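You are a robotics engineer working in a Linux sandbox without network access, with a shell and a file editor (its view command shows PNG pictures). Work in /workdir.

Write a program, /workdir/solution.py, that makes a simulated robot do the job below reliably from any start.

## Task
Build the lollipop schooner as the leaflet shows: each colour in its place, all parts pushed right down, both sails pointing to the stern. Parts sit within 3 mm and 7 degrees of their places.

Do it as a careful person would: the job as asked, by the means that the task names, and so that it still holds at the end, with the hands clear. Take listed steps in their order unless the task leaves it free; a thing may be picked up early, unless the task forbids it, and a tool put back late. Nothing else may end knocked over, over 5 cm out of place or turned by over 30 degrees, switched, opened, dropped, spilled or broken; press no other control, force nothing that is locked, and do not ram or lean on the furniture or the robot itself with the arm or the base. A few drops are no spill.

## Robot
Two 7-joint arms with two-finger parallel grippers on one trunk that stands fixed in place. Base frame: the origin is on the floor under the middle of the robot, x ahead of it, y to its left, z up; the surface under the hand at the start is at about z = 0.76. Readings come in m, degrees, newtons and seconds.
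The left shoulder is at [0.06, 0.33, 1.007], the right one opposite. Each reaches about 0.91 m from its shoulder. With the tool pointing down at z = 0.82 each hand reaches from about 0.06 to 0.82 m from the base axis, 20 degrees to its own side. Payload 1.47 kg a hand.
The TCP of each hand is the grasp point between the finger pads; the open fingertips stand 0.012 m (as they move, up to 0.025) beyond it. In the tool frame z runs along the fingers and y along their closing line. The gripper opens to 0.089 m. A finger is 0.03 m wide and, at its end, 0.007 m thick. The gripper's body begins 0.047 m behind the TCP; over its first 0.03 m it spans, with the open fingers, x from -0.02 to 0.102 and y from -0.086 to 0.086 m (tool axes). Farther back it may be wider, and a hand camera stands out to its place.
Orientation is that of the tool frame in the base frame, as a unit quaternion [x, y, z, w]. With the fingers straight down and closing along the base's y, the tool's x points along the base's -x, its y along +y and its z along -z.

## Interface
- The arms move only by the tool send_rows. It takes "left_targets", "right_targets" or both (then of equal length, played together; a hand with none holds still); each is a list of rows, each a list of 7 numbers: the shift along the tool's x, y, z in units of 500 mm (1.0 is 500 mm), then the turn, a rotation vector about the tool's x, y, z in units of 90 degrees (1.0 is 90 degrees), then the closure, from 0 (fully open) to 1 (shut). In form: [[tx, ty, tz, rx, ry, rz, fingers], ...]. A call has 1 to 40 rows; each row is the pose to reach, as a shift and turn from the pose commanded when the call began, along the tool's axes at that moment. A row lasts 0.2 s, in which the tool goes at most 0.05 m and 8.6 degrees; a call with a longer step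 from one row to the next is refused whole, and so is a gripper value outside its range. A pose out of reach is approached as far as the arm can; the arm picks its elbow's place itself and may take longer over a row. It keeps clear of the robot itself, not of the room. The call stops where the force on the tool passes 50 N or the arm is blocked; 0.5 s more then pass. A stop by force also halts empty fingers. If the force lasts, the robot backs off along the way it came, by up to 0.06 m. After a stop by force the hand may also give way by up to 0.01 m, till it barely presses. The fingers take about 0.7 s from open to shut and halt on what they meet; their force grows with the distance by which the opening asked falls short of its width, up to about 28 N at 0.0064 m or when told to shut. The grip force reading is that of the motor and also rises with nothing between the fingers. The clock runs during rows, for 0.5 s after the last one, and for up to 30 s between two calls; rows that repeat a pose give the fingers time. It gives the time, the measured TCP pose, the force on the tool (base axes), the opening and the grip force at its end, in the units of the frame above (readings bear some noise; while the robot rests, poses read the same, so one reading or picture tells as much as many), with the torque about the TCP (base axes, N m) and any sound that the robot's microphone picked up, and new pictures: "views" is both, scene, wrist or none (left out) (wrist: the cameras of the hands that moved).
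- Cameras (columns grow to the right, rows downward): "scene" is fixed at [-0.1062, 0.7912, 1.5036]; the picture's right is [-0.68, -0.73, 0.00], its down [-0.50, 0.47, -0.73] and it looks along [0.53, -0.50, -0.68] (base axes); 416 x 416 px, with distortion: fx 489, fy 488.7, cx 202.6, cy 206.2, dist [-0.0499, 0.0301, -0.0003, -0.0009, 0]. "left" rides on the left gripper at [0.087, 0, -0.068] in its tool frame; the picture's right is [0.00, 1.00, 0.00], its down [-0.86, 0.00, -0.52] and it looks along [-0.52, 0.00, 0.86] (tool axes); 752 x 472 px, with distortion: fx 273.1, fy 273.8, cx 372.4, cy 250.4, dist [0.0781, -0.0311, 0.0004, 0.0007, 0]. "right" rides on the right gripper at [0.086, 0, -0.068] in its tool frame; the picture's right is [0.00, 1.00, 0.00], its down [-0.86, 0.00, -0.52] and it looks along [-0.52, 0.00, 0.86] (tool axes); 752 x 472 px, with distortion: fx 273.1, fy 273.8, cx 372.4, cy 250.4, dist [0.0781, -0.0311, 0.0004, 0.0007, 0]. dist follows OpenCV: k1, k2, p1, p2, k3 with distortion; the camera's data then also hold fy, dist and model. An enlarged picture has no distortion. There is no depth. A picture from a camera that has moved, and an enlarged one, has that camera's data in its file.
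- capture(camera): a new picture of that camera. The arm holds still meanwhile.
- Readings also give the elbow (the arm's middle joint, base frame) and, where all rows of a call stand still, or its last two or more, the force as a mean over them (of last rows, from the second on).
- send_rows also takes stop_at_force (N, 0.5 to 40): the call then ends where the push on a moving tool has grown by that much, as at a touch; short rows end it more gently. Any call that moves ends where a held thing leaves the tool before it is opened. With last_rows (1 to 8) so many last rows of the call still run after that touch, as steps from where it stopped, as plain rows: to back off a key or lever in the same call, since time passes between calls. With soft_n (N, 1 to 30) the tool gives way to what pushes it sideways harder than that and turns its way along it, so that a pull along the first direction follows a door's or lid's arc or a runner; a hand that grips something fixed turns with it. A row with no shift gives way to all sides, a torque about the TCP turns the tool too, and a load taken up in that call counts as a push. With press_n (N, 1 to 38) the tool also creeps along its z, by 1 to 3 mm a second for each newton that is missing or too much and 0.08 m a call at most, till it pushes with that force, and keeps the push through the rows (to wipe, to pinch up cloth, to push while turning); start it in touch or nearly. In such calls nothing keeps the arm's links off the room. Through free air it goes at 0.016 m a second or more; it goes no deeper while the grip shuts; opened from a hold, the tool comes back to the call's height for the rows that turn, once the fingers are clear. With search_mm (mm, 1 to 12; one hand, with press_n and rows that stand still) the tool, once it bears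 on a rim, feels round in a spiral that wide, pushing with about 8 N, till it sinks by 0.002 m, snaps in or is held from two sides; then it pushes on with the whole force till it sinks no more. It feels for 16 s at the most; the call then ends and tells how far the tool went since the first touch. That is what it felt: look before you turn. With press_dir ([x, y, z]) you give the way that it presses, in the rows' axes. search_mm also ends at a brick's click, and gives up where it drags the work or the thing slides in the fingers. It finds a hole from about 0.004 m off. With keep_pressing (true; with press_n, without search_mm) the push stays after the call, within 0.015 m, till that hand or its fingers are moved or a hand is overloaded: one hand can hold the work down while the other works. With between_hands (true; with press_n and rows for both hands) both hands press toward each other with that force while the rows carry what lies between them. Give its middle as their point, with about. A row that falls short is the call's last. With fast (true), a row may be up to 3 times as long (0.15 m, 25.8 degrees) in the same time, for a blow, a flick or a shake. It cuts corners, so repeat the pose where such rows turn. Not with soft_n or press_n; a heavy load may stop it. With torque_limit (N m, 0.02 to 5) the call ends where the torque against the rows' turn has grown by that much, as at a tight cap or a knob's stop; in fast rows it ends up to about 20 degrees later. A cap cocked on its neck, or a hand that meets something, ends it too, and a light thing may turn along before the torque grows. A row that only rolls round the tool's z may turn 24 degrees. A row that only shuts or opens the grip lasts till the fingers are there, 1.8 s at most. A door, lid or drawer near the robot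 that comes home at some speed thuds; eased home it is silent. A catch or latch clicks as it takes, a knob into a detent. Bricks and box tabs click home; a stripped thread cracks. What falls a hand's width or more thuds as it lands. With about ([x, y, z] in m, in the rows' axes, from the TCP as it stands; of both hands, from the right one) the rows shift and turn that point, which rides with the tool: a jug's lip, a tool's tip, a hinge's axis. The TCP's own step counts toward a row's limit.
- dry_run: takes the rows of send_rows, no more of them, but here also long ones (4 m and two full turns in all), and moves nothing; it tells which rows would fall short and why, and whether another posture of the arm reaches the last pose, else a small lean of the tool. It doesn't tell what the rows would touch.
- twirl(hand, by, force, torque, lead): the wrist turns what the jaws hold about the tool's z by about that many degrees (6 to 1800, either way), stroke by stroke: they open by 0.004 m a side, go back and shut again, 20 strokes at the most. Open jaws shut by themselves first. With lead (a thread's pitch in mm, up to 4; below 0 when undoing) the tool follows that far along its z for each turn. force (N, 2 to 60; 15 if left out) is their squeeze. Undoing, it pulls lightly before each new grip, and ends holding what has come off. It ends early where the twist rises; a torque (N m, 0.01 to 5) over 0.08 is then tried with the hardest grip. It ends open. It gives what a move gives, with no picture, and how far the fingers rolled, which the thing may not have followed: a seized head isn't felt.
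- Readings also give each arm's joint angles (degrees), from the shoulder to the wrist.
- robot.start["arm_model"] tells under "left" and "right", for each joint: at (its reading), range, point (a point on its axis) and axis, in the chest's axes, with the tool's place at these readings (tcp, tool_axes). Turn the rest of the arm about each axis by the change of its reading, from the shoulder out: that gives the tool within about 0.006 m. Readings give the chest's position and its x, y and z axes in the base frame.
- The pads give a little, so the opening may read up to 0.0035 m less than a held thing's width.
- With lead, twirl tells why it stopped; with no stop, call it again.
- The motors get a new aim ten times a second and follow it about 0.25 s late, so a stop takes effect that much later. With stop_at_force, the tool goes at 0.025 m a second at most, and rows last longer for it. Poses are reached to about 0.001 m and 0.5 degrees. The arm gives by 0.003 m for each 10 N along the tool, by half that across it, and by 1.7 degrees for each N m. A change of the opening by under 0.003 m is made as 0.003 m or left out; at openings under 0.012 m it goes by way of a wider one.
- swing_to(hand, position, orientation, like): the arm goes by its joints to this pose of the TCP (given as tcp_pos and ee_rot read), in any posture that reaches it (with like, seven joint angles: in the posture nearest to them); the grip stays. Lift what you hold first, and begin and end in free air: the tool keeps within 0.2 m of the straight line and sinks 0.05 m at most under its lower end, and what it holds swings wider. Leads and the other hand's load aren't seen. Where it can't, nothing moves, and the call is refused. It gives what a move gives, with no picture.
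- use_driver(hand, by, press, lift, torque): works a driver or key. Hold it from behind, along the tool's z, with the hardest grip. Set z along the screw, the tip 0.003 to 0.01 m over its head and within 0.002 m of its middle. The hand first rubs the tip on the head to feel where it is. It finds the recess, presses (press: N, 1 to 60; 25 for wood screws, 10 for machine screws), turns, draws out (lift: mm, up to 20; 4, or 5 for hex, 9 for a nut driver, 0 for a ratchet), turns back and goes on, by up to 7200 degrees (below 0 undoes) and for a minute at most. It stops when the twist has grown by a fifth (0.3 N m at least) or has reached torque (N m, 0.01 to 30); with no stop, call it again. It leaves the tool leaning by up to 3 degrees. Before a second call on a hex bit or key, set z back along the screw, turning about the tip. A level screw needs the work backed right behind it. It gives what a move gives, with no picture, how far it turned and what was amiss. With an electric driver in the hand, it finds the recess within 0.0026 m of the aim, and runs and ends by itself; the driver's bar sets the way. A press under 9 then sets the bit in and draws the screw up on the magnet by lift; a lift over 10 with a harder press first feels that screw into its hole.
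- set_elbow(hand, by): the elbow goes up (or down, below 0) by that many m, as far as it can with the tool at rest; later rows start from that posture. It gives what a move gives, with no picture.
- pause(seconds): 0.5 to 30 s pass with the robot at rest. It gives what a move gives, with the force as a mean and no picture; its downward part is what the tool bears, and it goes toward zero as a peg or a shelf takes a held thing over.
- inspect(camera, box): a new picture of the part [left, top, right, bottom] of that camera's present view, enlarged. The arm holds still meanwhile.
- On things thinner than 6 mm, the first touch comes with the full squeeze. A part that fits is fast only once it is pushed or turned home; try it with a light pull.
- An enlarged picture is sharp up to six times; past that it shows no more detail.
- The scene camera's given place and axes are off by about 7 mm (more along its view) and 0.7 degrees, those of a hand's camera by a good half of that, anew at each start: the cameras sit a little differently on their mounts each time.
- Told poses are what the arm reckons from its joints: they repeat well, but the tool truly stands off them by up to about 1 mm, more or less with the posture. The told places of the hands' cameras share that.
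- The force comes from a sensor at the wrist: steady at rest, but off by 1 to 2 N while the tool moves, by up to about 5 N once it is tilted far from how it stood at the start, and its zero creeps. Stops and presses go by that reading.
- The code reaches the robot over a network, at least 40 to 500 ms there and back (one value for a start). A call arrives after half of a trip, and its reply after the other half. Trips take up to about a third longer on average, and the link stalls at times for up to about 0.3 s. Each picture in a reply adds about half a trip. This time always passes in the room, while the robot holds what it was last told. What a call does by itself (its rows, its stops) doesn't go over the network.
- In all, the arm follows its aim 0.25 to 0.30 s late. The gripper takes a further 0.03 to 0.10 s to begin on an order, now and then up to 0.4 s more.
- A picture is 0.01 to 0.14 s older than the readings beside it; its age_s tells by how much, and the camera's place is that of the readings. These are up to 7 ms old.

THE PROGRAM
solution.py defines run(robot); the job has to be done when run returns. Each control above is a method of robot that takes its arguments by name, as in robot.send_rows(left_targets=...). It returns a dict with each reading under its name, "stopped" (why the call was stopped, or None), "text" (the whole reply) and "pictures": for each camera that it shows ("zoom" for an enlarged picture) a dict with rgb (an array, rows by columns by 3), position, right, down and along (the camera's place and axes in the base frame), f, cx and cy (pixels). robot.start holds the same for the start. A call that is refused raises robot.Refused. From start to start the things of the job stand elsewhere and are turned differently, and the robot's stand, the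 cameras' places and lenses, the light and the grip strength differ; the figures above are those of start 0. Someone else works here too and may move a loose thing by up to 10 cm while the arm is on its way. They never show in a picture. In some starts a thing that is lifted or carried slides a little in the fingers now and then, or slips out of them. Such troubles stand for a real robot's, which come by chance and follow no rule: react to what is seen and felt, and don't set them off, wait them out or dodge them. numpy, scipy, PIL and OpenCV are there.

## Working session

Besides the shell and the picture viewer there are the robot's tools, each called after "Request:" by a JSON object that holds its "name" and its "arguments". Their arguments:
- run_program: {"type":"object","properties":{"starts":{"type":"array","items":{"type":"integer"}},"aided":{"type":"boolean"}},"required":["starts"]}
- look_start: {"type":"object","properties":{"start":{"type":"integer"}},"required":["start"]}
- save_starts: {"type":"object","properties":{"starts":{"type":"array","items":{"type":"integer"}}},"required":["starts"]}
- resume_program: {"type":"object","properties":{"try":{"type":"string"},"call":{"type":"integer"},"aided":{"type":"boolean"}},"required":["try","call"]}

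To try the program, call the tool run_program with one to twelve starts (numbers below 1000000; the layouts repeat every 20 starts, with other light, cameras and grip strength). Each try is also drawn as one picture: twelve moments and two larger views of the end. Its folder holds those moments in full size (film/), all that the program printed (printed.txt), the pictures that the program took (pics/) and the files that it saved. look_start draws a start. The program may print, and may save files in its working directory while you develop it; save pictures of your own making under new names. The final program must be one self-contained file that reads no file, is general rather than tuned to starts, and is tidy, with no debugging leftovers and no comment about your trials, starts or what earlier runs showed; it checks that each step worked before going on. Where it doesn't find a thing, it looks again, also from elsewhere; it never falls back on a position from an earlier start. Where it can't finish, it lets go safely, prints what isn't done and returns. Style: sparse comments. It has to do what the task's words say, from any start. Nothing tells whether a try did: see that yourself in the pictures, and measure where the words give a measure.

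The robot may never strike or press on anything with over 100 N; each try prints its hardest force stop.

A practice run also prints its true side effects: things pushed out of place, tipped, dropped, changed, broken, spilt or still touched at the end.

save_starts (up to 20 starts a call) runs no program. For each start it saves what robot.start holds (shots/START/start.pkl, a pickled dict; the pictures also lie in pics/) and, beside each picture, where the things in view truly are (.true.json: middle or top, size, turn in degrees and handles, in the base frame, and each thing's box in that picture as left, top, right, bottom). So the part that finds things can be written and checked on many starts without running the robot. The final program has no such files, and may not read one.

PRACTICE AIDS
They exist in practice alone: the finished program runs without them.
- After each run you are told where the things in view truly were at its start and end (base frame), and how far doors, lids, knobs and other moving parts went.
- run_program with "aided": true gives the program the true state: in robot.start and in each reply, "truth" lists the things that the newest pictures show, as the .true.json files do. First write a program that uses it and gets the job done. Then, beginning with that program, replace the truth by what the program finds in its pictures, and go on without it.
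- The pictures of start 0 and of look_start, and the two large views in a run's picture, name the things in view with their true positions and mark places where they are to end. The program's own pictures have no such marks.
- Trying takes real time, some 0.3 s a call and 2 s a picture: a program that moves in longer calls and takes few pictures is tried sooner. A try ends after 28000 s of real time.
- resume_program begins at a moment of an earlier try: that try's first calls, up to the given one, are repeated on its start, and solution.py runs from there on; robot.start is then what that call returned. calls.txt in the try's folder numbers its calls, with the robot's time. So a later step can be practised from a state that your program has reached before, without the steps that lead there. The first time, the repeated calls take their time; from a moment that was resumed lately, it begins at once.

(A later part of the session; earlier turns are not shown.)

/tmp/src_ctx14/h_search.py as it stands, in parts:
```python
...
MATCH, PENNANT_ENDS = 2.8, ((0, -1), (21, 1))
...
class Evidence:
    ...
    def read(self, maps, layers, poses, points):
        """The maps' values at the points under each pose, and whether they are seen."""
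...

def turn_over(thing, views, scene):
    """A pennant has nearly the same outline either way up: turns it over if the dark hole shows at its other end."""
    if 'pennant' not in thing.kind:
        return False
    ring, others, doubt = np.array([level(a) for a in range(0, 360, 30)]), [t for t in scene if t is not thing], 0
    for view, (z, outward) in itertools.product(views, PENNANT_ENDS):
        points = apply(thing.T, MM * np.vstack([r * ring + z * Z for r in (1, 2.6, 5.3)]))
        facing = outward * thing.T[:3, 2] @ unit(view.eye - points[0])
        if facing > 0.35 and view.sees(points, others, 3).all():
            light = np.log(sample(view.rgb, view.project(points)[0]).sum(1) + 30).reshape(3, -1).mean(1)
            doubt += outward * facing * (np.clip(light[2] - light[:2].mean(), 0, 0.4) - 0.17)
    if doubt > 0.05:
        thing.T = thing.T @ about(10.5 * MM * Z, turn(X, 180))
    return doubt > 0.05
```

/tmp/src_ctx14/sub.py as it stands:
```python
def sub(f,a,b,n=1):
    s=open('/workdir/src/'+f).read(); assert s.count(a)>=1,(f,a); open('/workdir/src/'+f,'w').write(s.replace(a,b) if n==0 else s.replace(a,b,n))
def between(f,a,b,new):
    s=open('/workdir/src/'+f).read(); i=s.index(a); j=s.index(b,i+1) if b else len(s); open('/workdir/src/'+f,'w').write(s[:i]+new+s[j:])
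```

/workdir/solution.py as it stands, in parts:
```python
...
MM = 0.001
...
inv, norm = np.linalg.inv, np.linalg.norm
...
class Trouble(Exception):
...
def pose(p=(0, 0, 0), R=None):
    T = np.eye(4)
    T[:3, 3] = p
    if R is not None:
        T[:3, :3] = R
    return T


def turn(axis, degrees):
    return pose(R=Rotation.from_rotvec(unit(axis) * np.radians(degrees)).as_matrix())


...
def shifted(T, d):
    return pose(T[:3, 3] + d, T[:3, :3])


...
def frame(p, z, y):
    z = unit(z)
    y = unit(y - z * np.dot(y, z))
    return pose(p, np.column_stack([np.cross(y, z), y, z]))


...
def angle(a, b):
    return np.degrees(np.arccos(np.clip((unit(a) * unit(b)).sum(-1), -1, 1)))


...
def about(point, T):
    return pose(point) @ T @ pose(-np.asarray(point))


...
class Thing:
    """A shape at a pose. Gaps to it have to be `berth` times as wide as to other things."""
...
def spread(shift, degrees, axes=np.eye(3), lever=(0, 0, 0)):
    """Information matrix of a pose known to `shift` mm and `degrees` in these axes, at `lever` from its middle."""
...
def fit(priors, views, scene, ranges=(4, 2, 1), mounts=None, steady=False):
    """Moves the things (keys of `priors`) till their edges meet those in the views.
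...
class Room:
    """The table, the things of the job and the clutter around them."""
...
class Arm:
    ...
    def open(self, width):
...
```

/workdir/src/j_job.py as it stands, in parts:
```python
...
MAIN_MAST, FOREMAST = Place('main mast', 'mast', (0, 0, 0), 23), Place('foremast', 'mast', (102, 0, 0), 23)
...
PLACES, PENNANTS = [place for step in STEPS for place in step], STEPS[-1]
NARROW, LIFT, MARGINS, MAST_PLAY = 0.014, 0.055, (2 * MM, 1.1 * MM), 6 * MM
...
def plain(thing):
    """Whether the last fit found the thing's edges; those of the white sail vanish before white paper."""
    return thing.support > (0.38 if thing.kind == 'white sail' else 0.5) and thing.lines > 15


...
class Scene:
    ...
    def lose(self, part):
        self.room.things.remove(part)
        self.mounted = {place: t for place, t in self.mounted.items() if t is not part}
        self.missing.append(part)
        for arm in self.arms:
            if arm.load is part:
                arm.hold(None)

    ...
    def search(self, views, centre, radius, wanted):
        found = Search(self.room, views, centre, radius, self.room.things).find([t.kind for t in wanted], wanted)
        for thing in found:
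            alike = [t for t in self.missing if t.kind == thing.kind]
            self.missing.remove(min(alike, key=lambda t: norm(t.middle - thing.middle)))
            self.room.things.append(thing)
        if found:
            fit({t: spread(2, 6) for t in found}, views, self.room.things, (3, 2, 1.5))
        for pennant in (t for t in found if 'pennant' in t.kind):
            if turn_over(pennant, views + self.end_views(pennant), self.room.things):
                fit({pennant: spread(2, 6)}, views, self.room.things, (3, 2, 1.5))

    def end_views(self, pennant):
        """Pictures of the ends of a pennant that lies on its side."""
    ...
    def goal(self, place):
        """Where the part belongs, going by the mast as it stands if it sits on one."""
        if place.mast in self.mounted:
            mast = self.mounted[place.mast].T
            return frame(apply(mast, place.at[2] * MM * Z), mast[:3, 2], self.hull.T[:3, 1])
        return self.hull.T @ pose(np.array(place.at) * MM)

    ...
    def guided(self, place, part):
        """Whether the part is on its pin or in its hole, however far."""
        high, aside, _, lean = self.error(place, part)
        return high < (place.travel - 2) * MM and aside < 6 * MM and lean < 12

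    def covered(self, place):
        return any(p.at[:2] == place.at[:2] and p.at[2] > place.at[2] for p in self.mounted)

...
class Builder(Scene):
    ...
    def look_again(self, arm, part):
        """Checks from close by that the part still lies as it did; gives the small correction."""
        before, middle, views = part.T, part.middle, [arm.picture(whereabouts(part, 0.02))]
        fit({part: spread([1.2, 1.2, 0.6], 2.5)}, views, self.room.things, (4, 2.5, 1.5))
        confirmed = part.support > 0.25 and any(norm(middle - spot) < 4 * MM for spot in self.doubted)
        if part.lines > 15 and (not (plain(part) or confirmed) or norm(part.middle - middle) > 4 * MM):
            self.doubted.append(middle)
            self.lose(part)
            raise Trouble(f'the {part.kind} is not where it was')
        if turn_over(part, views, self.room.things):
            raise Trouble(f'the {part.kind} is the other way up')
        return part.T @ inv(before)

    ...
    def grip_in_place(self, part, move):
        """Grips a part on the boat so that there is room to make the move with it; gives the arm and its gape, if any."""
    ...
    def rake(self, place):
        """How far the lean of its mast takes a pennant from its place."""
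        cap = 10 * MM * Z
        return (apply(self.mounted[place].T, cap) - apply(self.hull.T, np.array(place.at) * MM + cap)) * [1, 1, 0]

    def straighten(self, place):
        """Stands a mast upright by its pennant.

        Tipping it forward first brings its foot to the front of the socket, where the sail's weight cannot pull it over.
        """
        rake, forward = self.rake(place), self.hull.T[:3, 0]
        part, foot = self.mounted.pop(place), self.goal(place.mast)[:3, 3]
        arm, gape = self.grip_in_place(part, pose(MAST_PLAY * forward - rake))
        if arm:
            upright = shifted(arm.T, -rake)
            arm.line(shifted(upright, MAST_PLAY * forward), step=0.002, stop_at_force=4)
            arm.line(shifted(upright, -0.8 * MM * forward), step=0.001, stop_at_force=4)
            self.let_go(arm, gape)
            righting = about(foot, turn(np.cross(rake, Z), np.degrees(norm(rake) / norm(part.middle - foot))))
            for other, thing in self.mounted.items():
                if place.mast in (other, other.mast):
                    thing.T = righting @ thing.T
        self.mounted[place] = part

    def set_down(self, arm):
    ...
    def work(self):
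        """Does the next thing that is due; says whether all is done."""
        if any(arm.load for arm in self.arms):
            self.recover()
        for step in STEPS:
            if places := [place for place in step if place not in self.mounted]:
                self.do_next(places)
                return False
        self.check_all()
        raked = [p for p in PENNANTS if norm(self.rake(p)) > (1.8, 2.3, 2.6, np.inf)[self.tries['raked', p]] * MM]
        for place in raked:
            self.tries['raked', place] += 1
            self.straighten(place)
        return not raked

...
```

View /workdir/v/a.jpg

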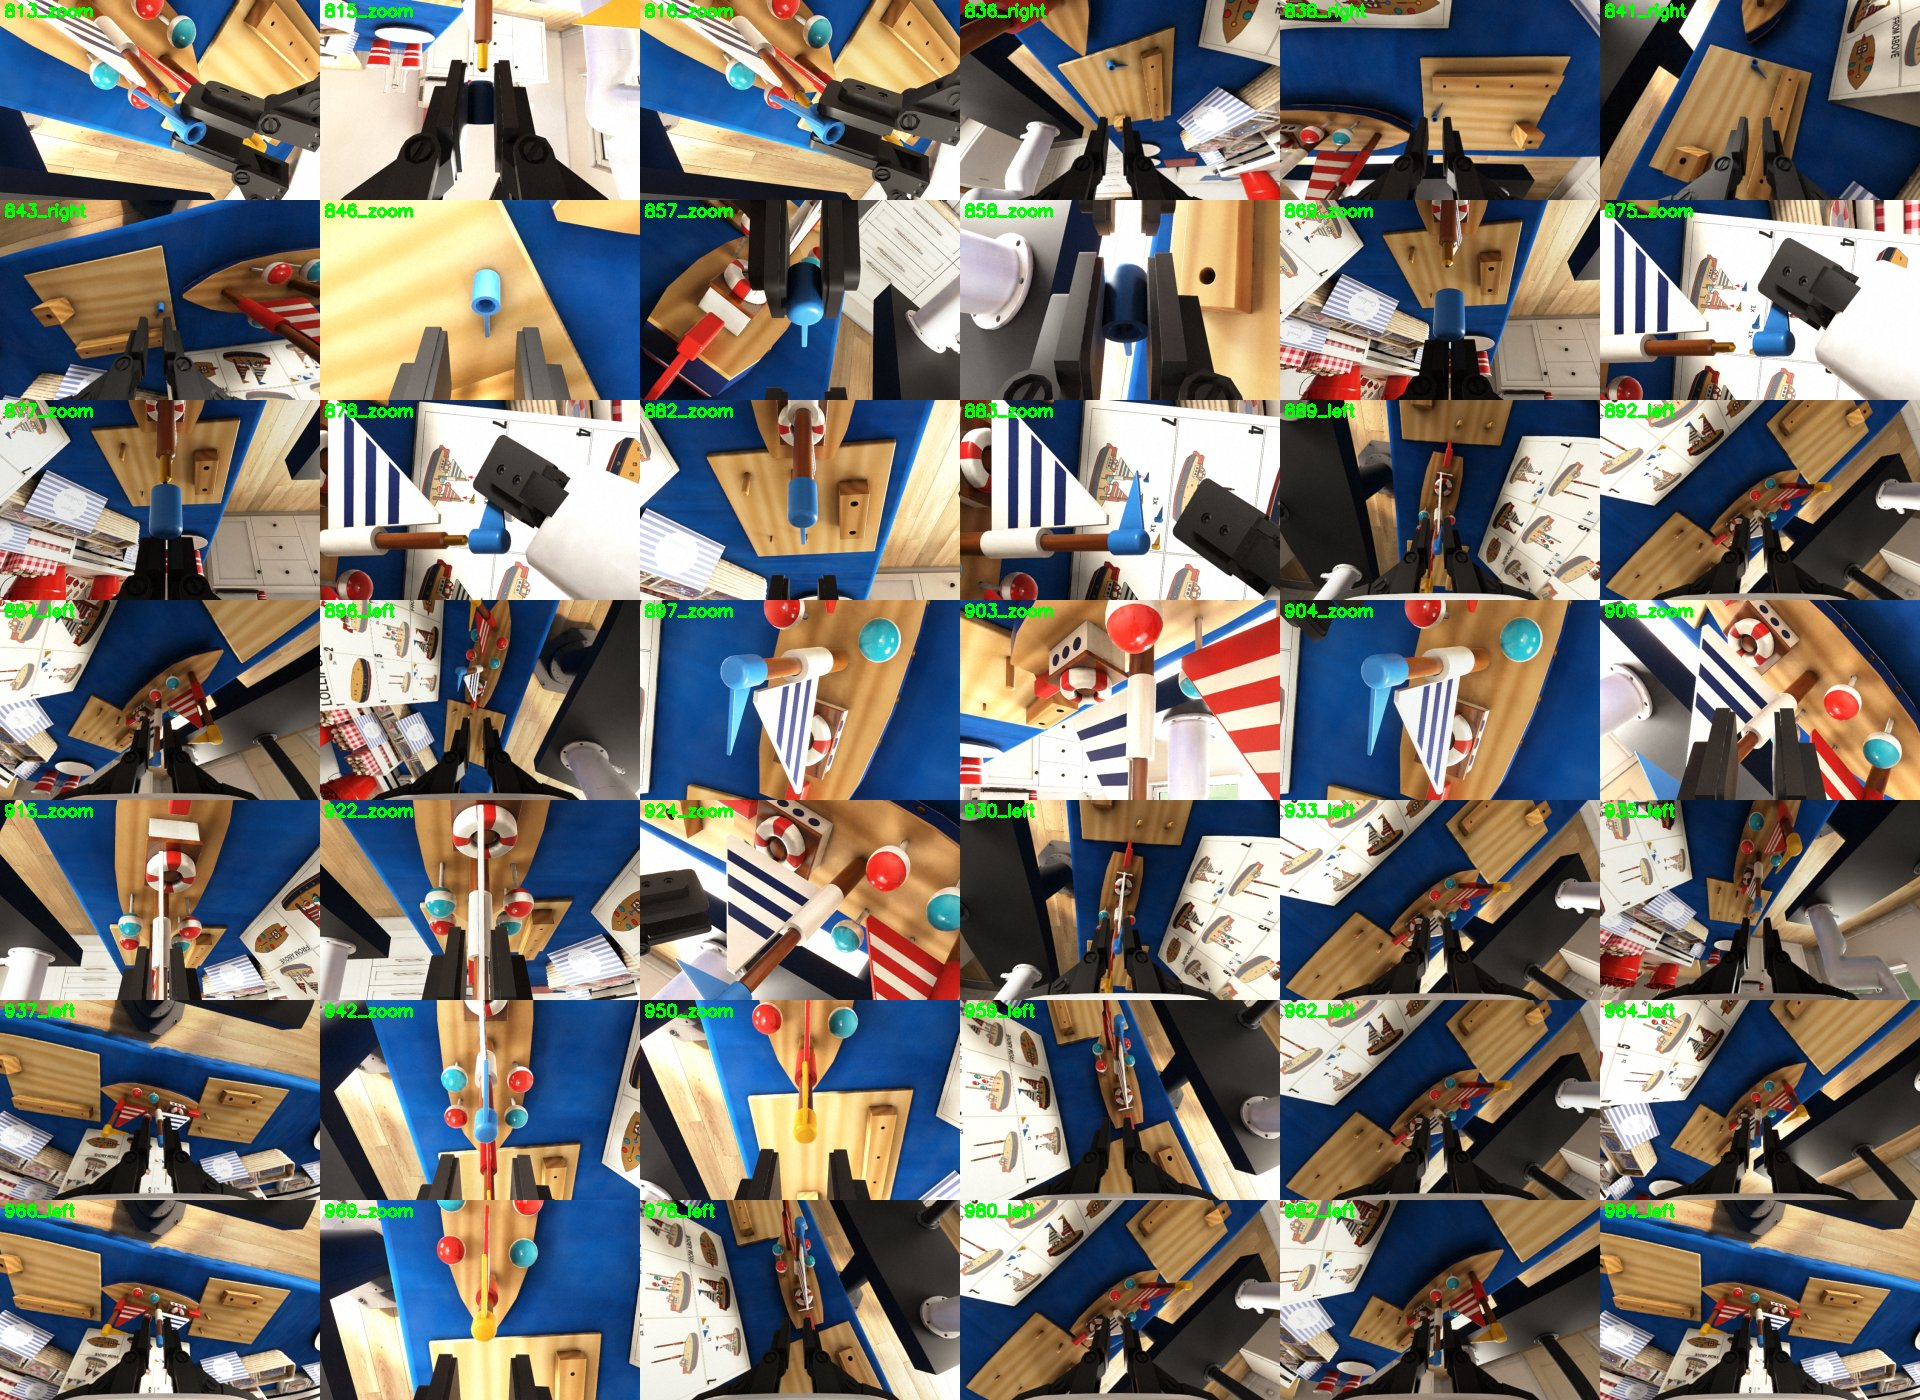

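View /workdir/v/b.jpg

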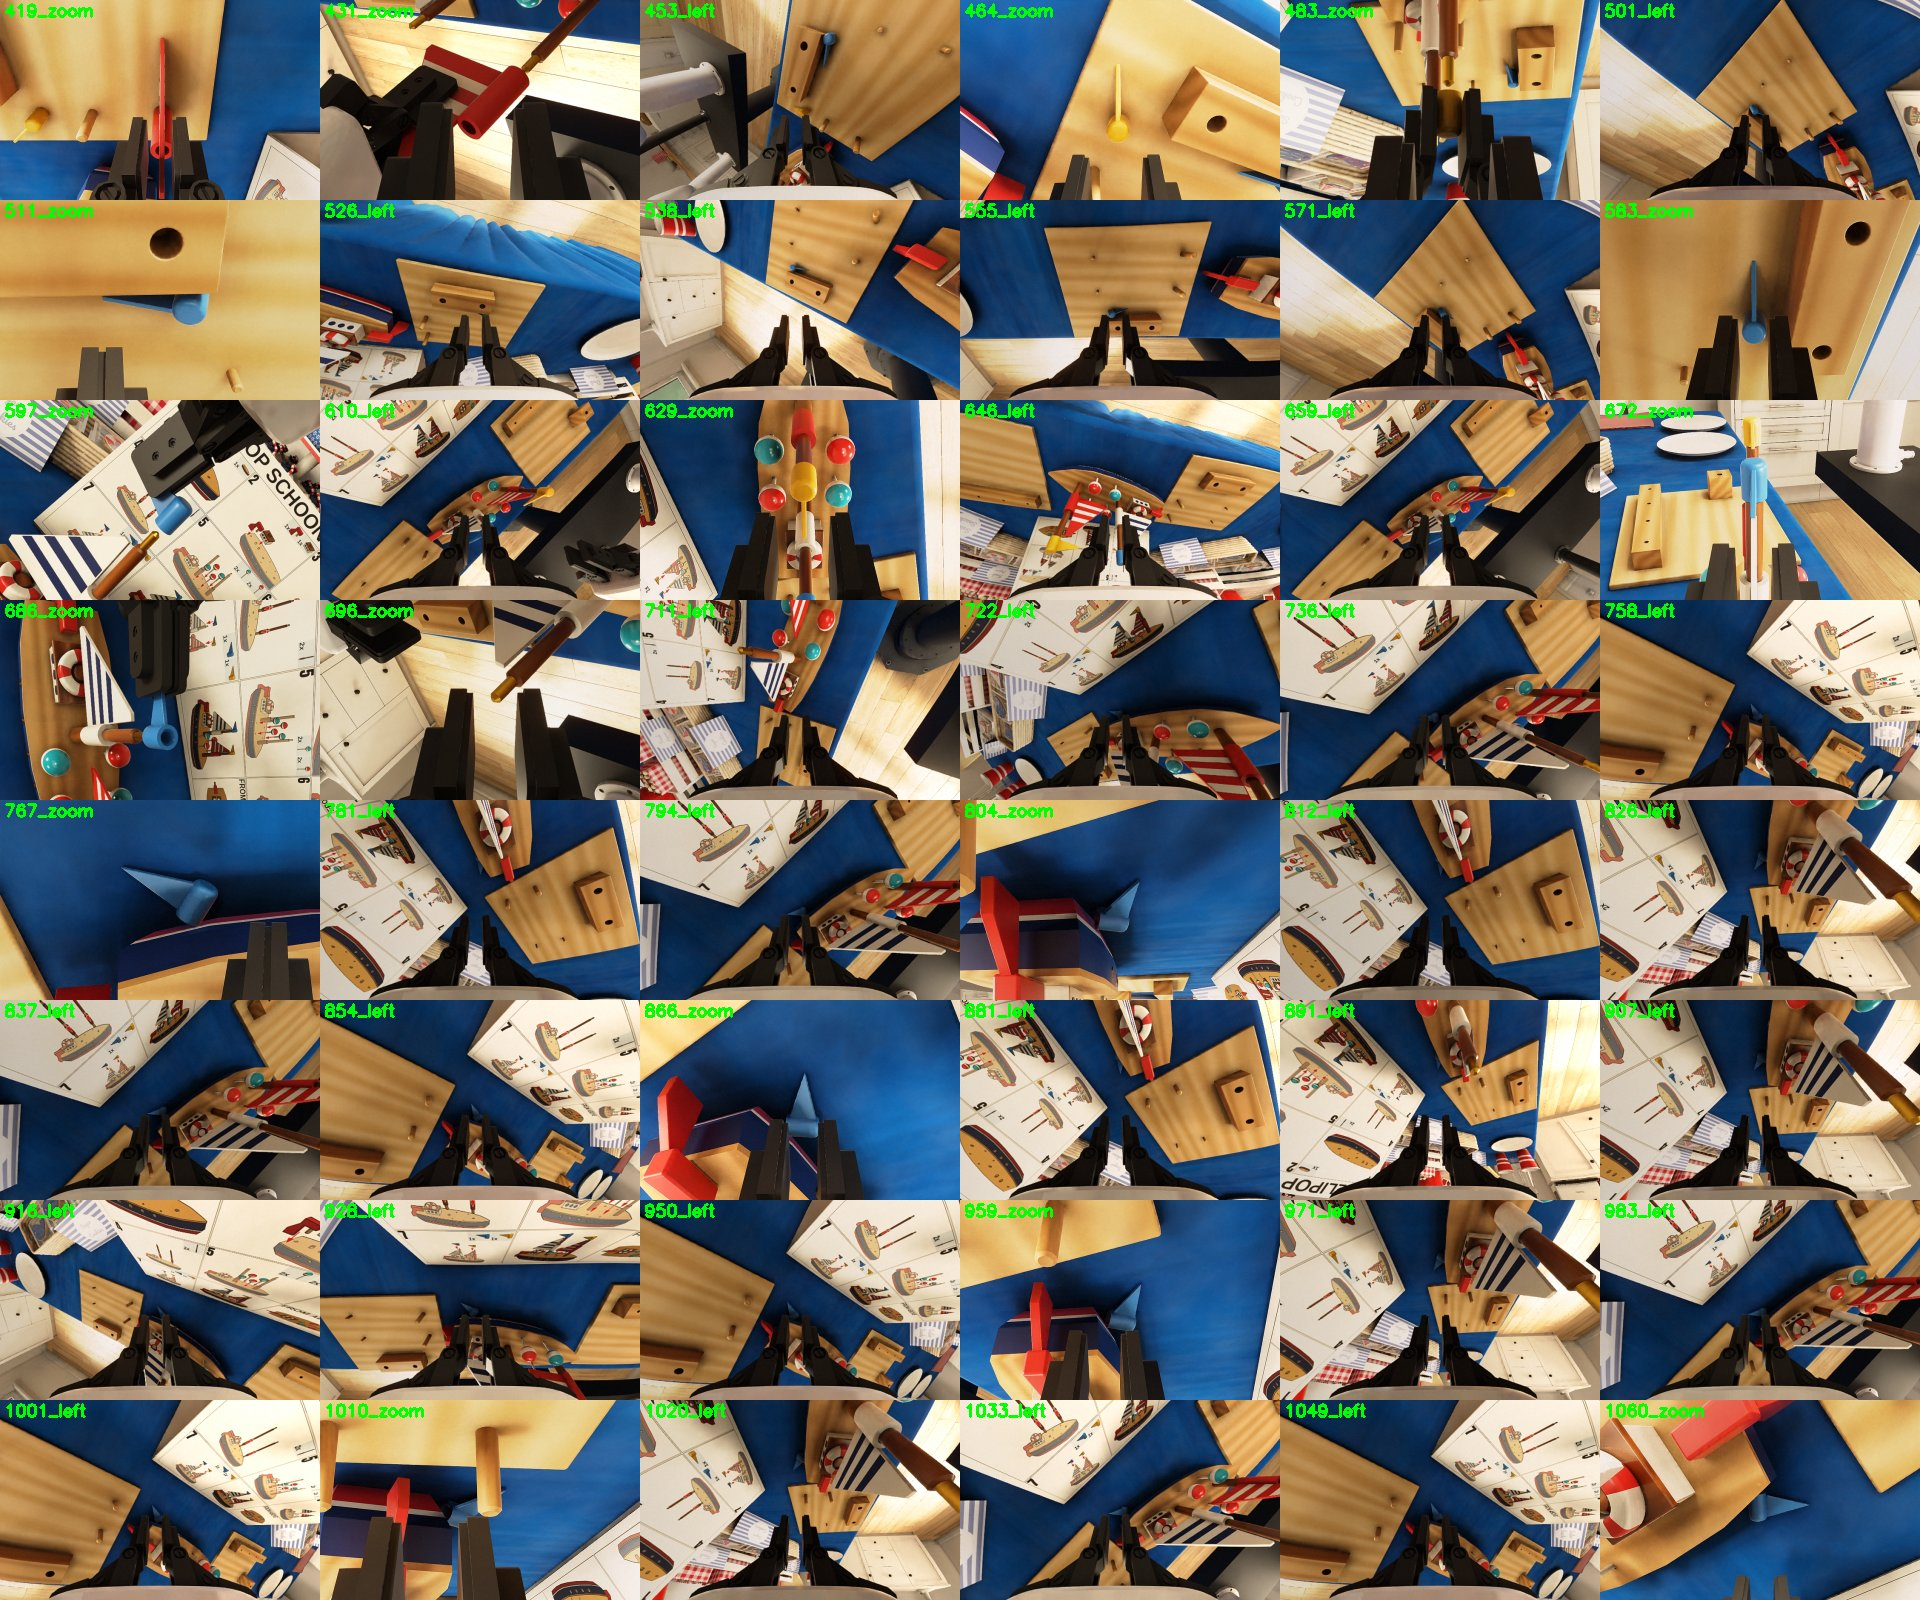

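```bash
cd /workdir && python3 - <<'E'
exec(open('/workdir/src/sub.py').read())
sub('h_search.py','''        thing.T = thing.T @ about(10.5 * MM * Z, turn(X, 180))
''','''        thing.T = thing.T @ END_OVER_END
''')
s=open('src/h_search.py').read()
import re
m=re.search(r'^PENNANT_ENDS = .*\n',s,re.M); print(m and m.group(0))
sub('h_search.py',m.group(0),m.group(0)+'END_OVER_END = about(10.5 * MM * Z, turn(X, 180))\n')
sub('j_job.py','''            if turn_over(pennant, views + self.end_views(pennant), self.room.things):
                fit({pennant: spread(2, 6)}, views, self.room.things, (3, 2, 1.5))
''','''            if self.on_mast(Thing(pennant.kind, pennant.T @ END_OVER_END)):
                pennant.T = pennant.T @ END_OVER_END
            if self.on_mast(pennant) or turn_over(pennant, views + self.end_views(pennant), self.room.things):
                fit({pennant: spread(2, 6)}, views, self.room.things, (3, 2, 1.5))
''')
sub('j_job.py','''    def covered(self, place):
''','''    def on_mast(self, pennant):
        """Whether it is down on the top of a mast, where it can only be the right way up."""
        return any(p.kind == pennant.kind and p.mast in self.mounted and self.guided(p, pennant) for p in PENNANTS)

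    def covered(self, place):
''')
sub('j_job.py','''        confirmed = part.support > 0.25 and any(norm(middle - spot) < 4 * MM for spot in self.doubted)
        if part.lines > 15 and (not (plain(part) or confirmed) or norm(part.middle - middle) > 4 * MM):
            self.doubted.append(middle)
            self.lose(part)
            raise Trouble(f'the {part.kind} is not where it was')
        if turn_over(part, views, self.room.things):
''','''        mounted = part in self.mounted.values()
        confirmed = part.support > 0.25 and (mounted or any(norm(middle - spot) < 4 * MM for spot in self.doubted))
        gone = part.lines > 15 and (not (plain(part) or confirmed) or norm(part.middle - middle) > 4 * MM)
        if mounted and (gone or not plain(part)):
            part.T = before
        elif gone:
            self.doubted.append(middle)
            self.lose(part)
        if gone:
            raise Trouble(f'the {part.kind} is not where it was')
        if not (mounted or self.on_mast(part)) and turn_over(part, views, self.room.things):
''')
sub('j_job.py','''        part, foot = self.mounted.pop(place), self.goal(place.mast)[:3, 3]
        arm, gape = self.grip_in_place(part, pose(MAST_PLAY * forward - rake))
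        if arm:
            upright = shifted(arm.T, -rake)
''','''        part, foot = self.mounted[place], self.goal(place.mast)[:3, 3]
        arm, gape = self.grip_in_place(part, pose(MAST_PLAY * forward - rake))
        self.tries['raked', place] += 1
        if arm:
            arm.hold(None)
            upright = shifted(arm.T, -rake)
''')
sub('j_job.py','''                    thing.T = righting @ thing.T
        self.mounted[place] = part
''','''                    thing.T = righting @ thing.T
''')
sub('j_job.py','''(1.8, 2.3, 2.6, np.inf)[self.tries['raked', p]] * MM]
        for place in raked:
            self.tries['raked', place] += 1
''','''(1.9, 2.4, 2.6, 2.6, np.inf)[self.tries['raked', p]] * MM]
        for place in raked:
''')
E
./build.sh; awk 'length>130' solution.py; grep -n "DBG\|DEV" solution.py; python3 - <<'E'
import solution as S, numpy as np
from solution import *
class A:
    def __init__(s): s.T=s.T0=frame([0.4,0,0.99],-Z,Y); s.pinch=s.width=0.014; s.load=None
    def line(s,T,**k): print('line',np.round((T-s.T0)[:3,3]*1e3,1),k); s.T=T
    def hold(s,x): pass
    def picture(s,*a): return None
B=Builder.__new__(Builder); B.tries=collections.Counter(); B.hull=Thing('hull',pose([0.4,0,0.81])@turn(Z,-90)); B.doubted=[]; B.missing=[]; B.arms=[]
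B.mounted={p:Thing(p.kind,B.hull.T@pose(np.array(p.at)*MM)) for p in PLACES}
B.room=Room(); B.room.things=list(B.mounted.values())
for p,t in B.mounted.items():
    if MAIN_MAST in (p,p.mast): t.T=about(B.hull.T[:3,3],turn(B.hull.T[:3,1],-1.6))@t.T
a=A(); B.grip_in_place=lambda part,move:(a,0.007); B.let_go=lambda *k:None
B.straighten(PENNANTS[0]); print([B.rake(p)*1e3 for p in PENNANTS],B.tries)
P=B.mounted[PENNANTS[0]]
print(B.on_mast(P),B.on_mast(Thing(P.kind,P.T@END_OVER_END)),B.on_mast(Thing(P.kind,shifted(P.T,15*MM*Z))),B.on_mast(Thing(P.kind,pose([0.4,0.4,0.77]))),B.on_mast(B.mounted[MAIN_MAST]))
S.turn_over=lambda *a:print('turn_over called') or False
for mounted in (True,False):
  for sup in (0.8,0.4,0.1):
    if not mounted: B.mounted.pop(PENNANTS[0],None)
    if P not in B.room.things: B.room.things.append(P)
    def f(pr,*a,**k):
        for t in pr: t.support,t.lines=sup,100; t.T=shifted(t.T,[0.0005,0,0])
    S.fit=f
    try: print(mounted,sup,np.round(B.look_again(a,P)[:3,3]*1e3,1))
    except Trouble as e: print(mounted,sup,e,len(B.missing),PENNANTS[0] in B.mounted)
class Se:
    def __init__(s,*a): pass
    def find(s,*a): return [Thing(P.kind,P.T@END_OVER_END)]
S.Search=Se; B.missing=[P]; B.search([],0,0,[P]); print(angle(B.room.things[-1].T[:3,2],Z))
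E
```

```text
None
line [  0.  -10.5   0. ] {'step': 0.002, 'stop_at_force': 4}
line [ 0.  -3.7  0. ] {'step': 0.001, 'stop_at_force': 4}
[array([ 0.       ,  4.4674622, -0.       ]), array([0., 0., 0.])] Counter()
Traceback (most recent call last):
  File "<stdin>", line 8, in <module>
AttributeError: 'NoneType' object has no attribute 'group'
Traceback (most recent call last):
  File "<stdin>", line 16, in <module>
AttributeError: 'Builder' object has no attribute 'on_mast'
```

```bash
cd /workdir && grep -n "PENNANT_ENDS" src/[a-j]_*.py | cut -c1-170; python3 - <<'E'
exec(open('/workdir/src/sub.py').read())
sub('h_search.py','def turn_over(','END_OVER_END = about(10.5 * MM * Z, turn(X, 180))\n\n\ndef turn_over(')
sub('j_job.py','''            if turn_over(pennant, views + self.end_views(pennant), self.room.things):
                fit({pennant: spread(2, 6)}, views, self.room.things, (3, 2, 1.5))
''','''            if self.on_mast(Thing(pennant.kind, pennant.T @ END_OVER_END)):
                pennant.T = pennant.T @ END_OVER_END
            if self.on_mast(pennant) or turn_over(pennant, views + self.end_views(pennant), self.room.things):
                fit({pennant: spread(2, 6)}, views, self.room.things, (3, 2, 1.5))
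''')
sub('j_job.py','''    def covered(self, place):
''','''    def on_mast(self, pennant):
        """Whether it is down on the top of a mast, where it can only be the right way up."""
        return 'pennant' in pennant.kind and any(p.mast in self.mounted and self.guided(p, pennant) for p in PENNANTS)

    def covered(self, place):
''')
sub('j_job.py','''        confirmed = part.support > 0.25 and any(norm(middle - spot) < 4 * MM for spot in self.doubted)
        if part.lines > 15 and (not (plain(part) or confirmed) or norm(part.middle - middle) > 4 * MM):
            self.doubted.append(middle)
            self.lose(part)
            raise Trouble(f'the {part.kind} is not where it was')
        if turn_over(part, views, self.room.things):
''','''        mounted = part in self.mounted.values()
        confirmed = part.support > 0.25 and (mounted or any(norm(middle - spot) < 4 * MM for spot in self.doubted))
        gone = part.lines > 15 and (not (plain(part) or confirmed) or norm(part.middle - middle) > 4 * MM)
        if mounted and (gone or not plain(part)):
            part.T = before
        elif gone:
            self.doubted.append(middle)
            self.lose(part)
        if gone:
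            raise Trouble(f'the {part.kind} is not where it was')
        if not (mounted or self.on_mast(part)) and turn_over(part, views, self.room.things):
''')
sub('j_job.py','''        part, foot = self.mounted.pop(place), self.goal(place.mast)[:3, 3]
        arm, gape = self.grip_in_place(part, pose(MAST_PLAY * forward - rake))
        if arm:
            upright = shifted(arm.T, -rake)
''','''        part, foot = self.mounted[place], self.goal(place.mast)[:3, 3]
        arm, gape = self.grip_in_place(part, pose(MAST_PLAY * forward - rake))
        self.tries['raked', place] += 1
        if arm:
            arm.hold(None)
            upright = shifted(arm.T, -rake)
''')
sub('j_job.py','''                    thing.T = righting @ thing.T
        self.mounted[place] = part
''','''                    thing.T = righting @ thing.T
''')
sub('j_job.py','''(1.8, 2.3, 2.6, np.inf)[self.tries['raked', p]] * MM]
        for place in raked:
            self.tries['raked', place] += 1
''','''(1.9, 2.4, 2.6, 2.6, np.inf)[self.tries['raked', p]] * MM]
        for place in raked:
''')
E
./build.sh; awk 'length>130' solution.py; grep -n "DBG\|DEV" solution.py; python3 - <<'E'
import solution as S, numpy as np
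from solution import *
class A:
    def __init__(s): s.T=s.T0=frame([0.4,0,0.99],-Z,Y); s.pinch=s.width=0.014; s.load=None
    def line(s,T,**k): print('line',np.round((T-s.T0)[:3,3]*1e3,1),k); s.T=T
    def hold(s,x): pass
    def picture(s,*a): return None
B=Builder.__new__(Builder); B.tries=collections.Counter(); B.hull=Thing('hull',pose([0.4,0,0.81])@turn(Z,-90)); B.doubted=[]; B.missing=[]; B.arms=[]
B.mounted={p:Thing(p.kind,B.hull.T@pose(np.array(p.at)*MM)) for p in PLACES}
B.room=Room(); B.room.things=list(B.mounted.values())
for p,t in B.mounted.items():
    if MAIN_MAST in (p,p.mast): t.T=about(B.hull.T[:3,3],turn(B.hull.T[:3,1],-1.6))@t.T
a=A(); B.grip_in_place=lambda part,move:(a,0.007); B.let_go=lambda *k:None
B.straighten(PENNANTS[0]); print([B.rake(p)*1e3 for p in PENNANTS],list(B.tries.values()))
P=B.mounted[PENNANTS[0]]
print(B.on_mast(P),B.on_mast(Thing(P.kind,P.T@END_OVER_END)),B.on_mast(Thing(P.kind,shifted(P.T,15*MM*Z))),B.on_mast(Thing(P.kind,pose([0.4,0.4,0.77]))),B.on_mast(B.mounted[MAIN_MAST]))
S.turn_over=lambda *a:print('turn_over called') or False
for mounted in (True,False):
  for sup in (0.8,0.4,0.1):
    if not mounted: B.mounted.pop(PENNANTS[0],None)
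    if P not in B.room.things: B.room.things.append(P)
    def f(pr,*a,**k):
        for t in pr: t.support,t.lines=sup,100; t.T=shifted(t.T,np.array([0.0005,0,0]))
    S.fit=f
    try: print(mounted,sup,np.round(B.look_again(a,P)[:3,3]*1e3,1))
    except Trouble as e: print(mounted,sup,e,len(B.missing),PENNANTS[0] in B.mounted)
class Se:
    def __init__(s,*a): pass
    def find(s,*a): return [Thing(P.kind,P.T@END_OVER_END)]
S.Search=Se; B.missing=[P]; B.search([],0,0,[P]); print(angle(B.room.things[-1].T[:3,2],Z))
E
diff /tmp/solution_064.py solution.py | head -30
```

```text
src/h_search.py:7:MATCH, PENNANT_ENDS = 2.8, ((0, -1), (21, 1))
src/h_search.py:218:    for view, (z, outward) in itertools.product(views, PENNANT_ENDS):
src/j_job.py:166:        for z, outward in PENNANT_ENDS if abs(pennant.T[2, 2]) < 0.6 else []:
line [  0.  -10.5   0. ] {'step': 0.002, 'stop_at_force': 4}
line [ 0.  -3.7  0. ] {'step': 0.001, 'stop_at_force': 4}
[array([ 0.        ,  0.03725843, -0.        ]), array([0., 0., 0.])] [1]
True False False False False
True 0.8 [ 0.5 -0.   0. ]
True 0.4 [-0. -0.  0.]
True 0.1 the blue pennant is not where it was 0 True
False 0.8 [ 0.5 -0.   0. ]
False 0.4 the blue pennant is not where it was 1 False
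False 0.1 the blue pennant is not where it was 2 False
0.013342192795305349
1440a1441,1443
> END_OVER_END = about(10.5 * MM * Z, turn(X, 180))
> 
> 
1453c1456
<         thing.T = thing.T @ about(10.5 * MM * Z, turn(X, 180))
---
>         thing.T = thing.T @ END_OVER_END
1988c1991,1993
<             if turn_over(pennant, views + self.end_views(pennant), self.room.things):
---
>             if self.on_mast(Thing(pennant.kind, pennant.T @ END_OVER_END)):
>                 pennant.T = pennant.T @ END_OVER_END
>             if self.on_mast(pennant) or turn_over(pennant, views + self.end_views(pennant), self.room.things):
2063a2069,2072
>     def on_mast(self, pennant):
>         """Whether it is down on the top of a mast, where it can only be the right way up."""
>         return 'pennant' in pennant.kind and any(p.mast in self.mounted and self.guided(p, pennant) for p in PENNANTS)
> 
2152,2153c2161,2166
<         confirmed = part.support > 0.25 and any(norm(middle - spot) < 4 * MM for spot in self.doubted)
<         if part.lines > 15 and (not (plain(part) or confirmed) or norm(part.middle - middle) > 4 * MM):
---
>         mounted = part in self.mounted.values()
>         confirmed = part.support > 0.25 and (mounted or any(norm(middle - spot) < 4 * MM for spot in self.doubted))
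>         gone = part.lines > 15 and (not (plain(part) or confirmed) or norm(part.middle - middle) > 4 * MM)
>         if mounted and (gone or not plain(part)):
>             part.T = before
>         elif gone:
2155a2169
```

```bash
cd /workdir; wc solution.py; python3 -c "import ast;ast.parse(open('solution.py').read())"; cp solution.py /tmp/solution_final_cand.py; ls
```

```text
  2578  17086 136314 solution.py
__pycache__
bb.sh
build.sh
chk.py
data
dd.sh
dp.sh
dr.sh
lg.sh
ll.py
ov.py
pics
pp.sh
runs
shots
solution.py
src
start0
tr.sh
v
```

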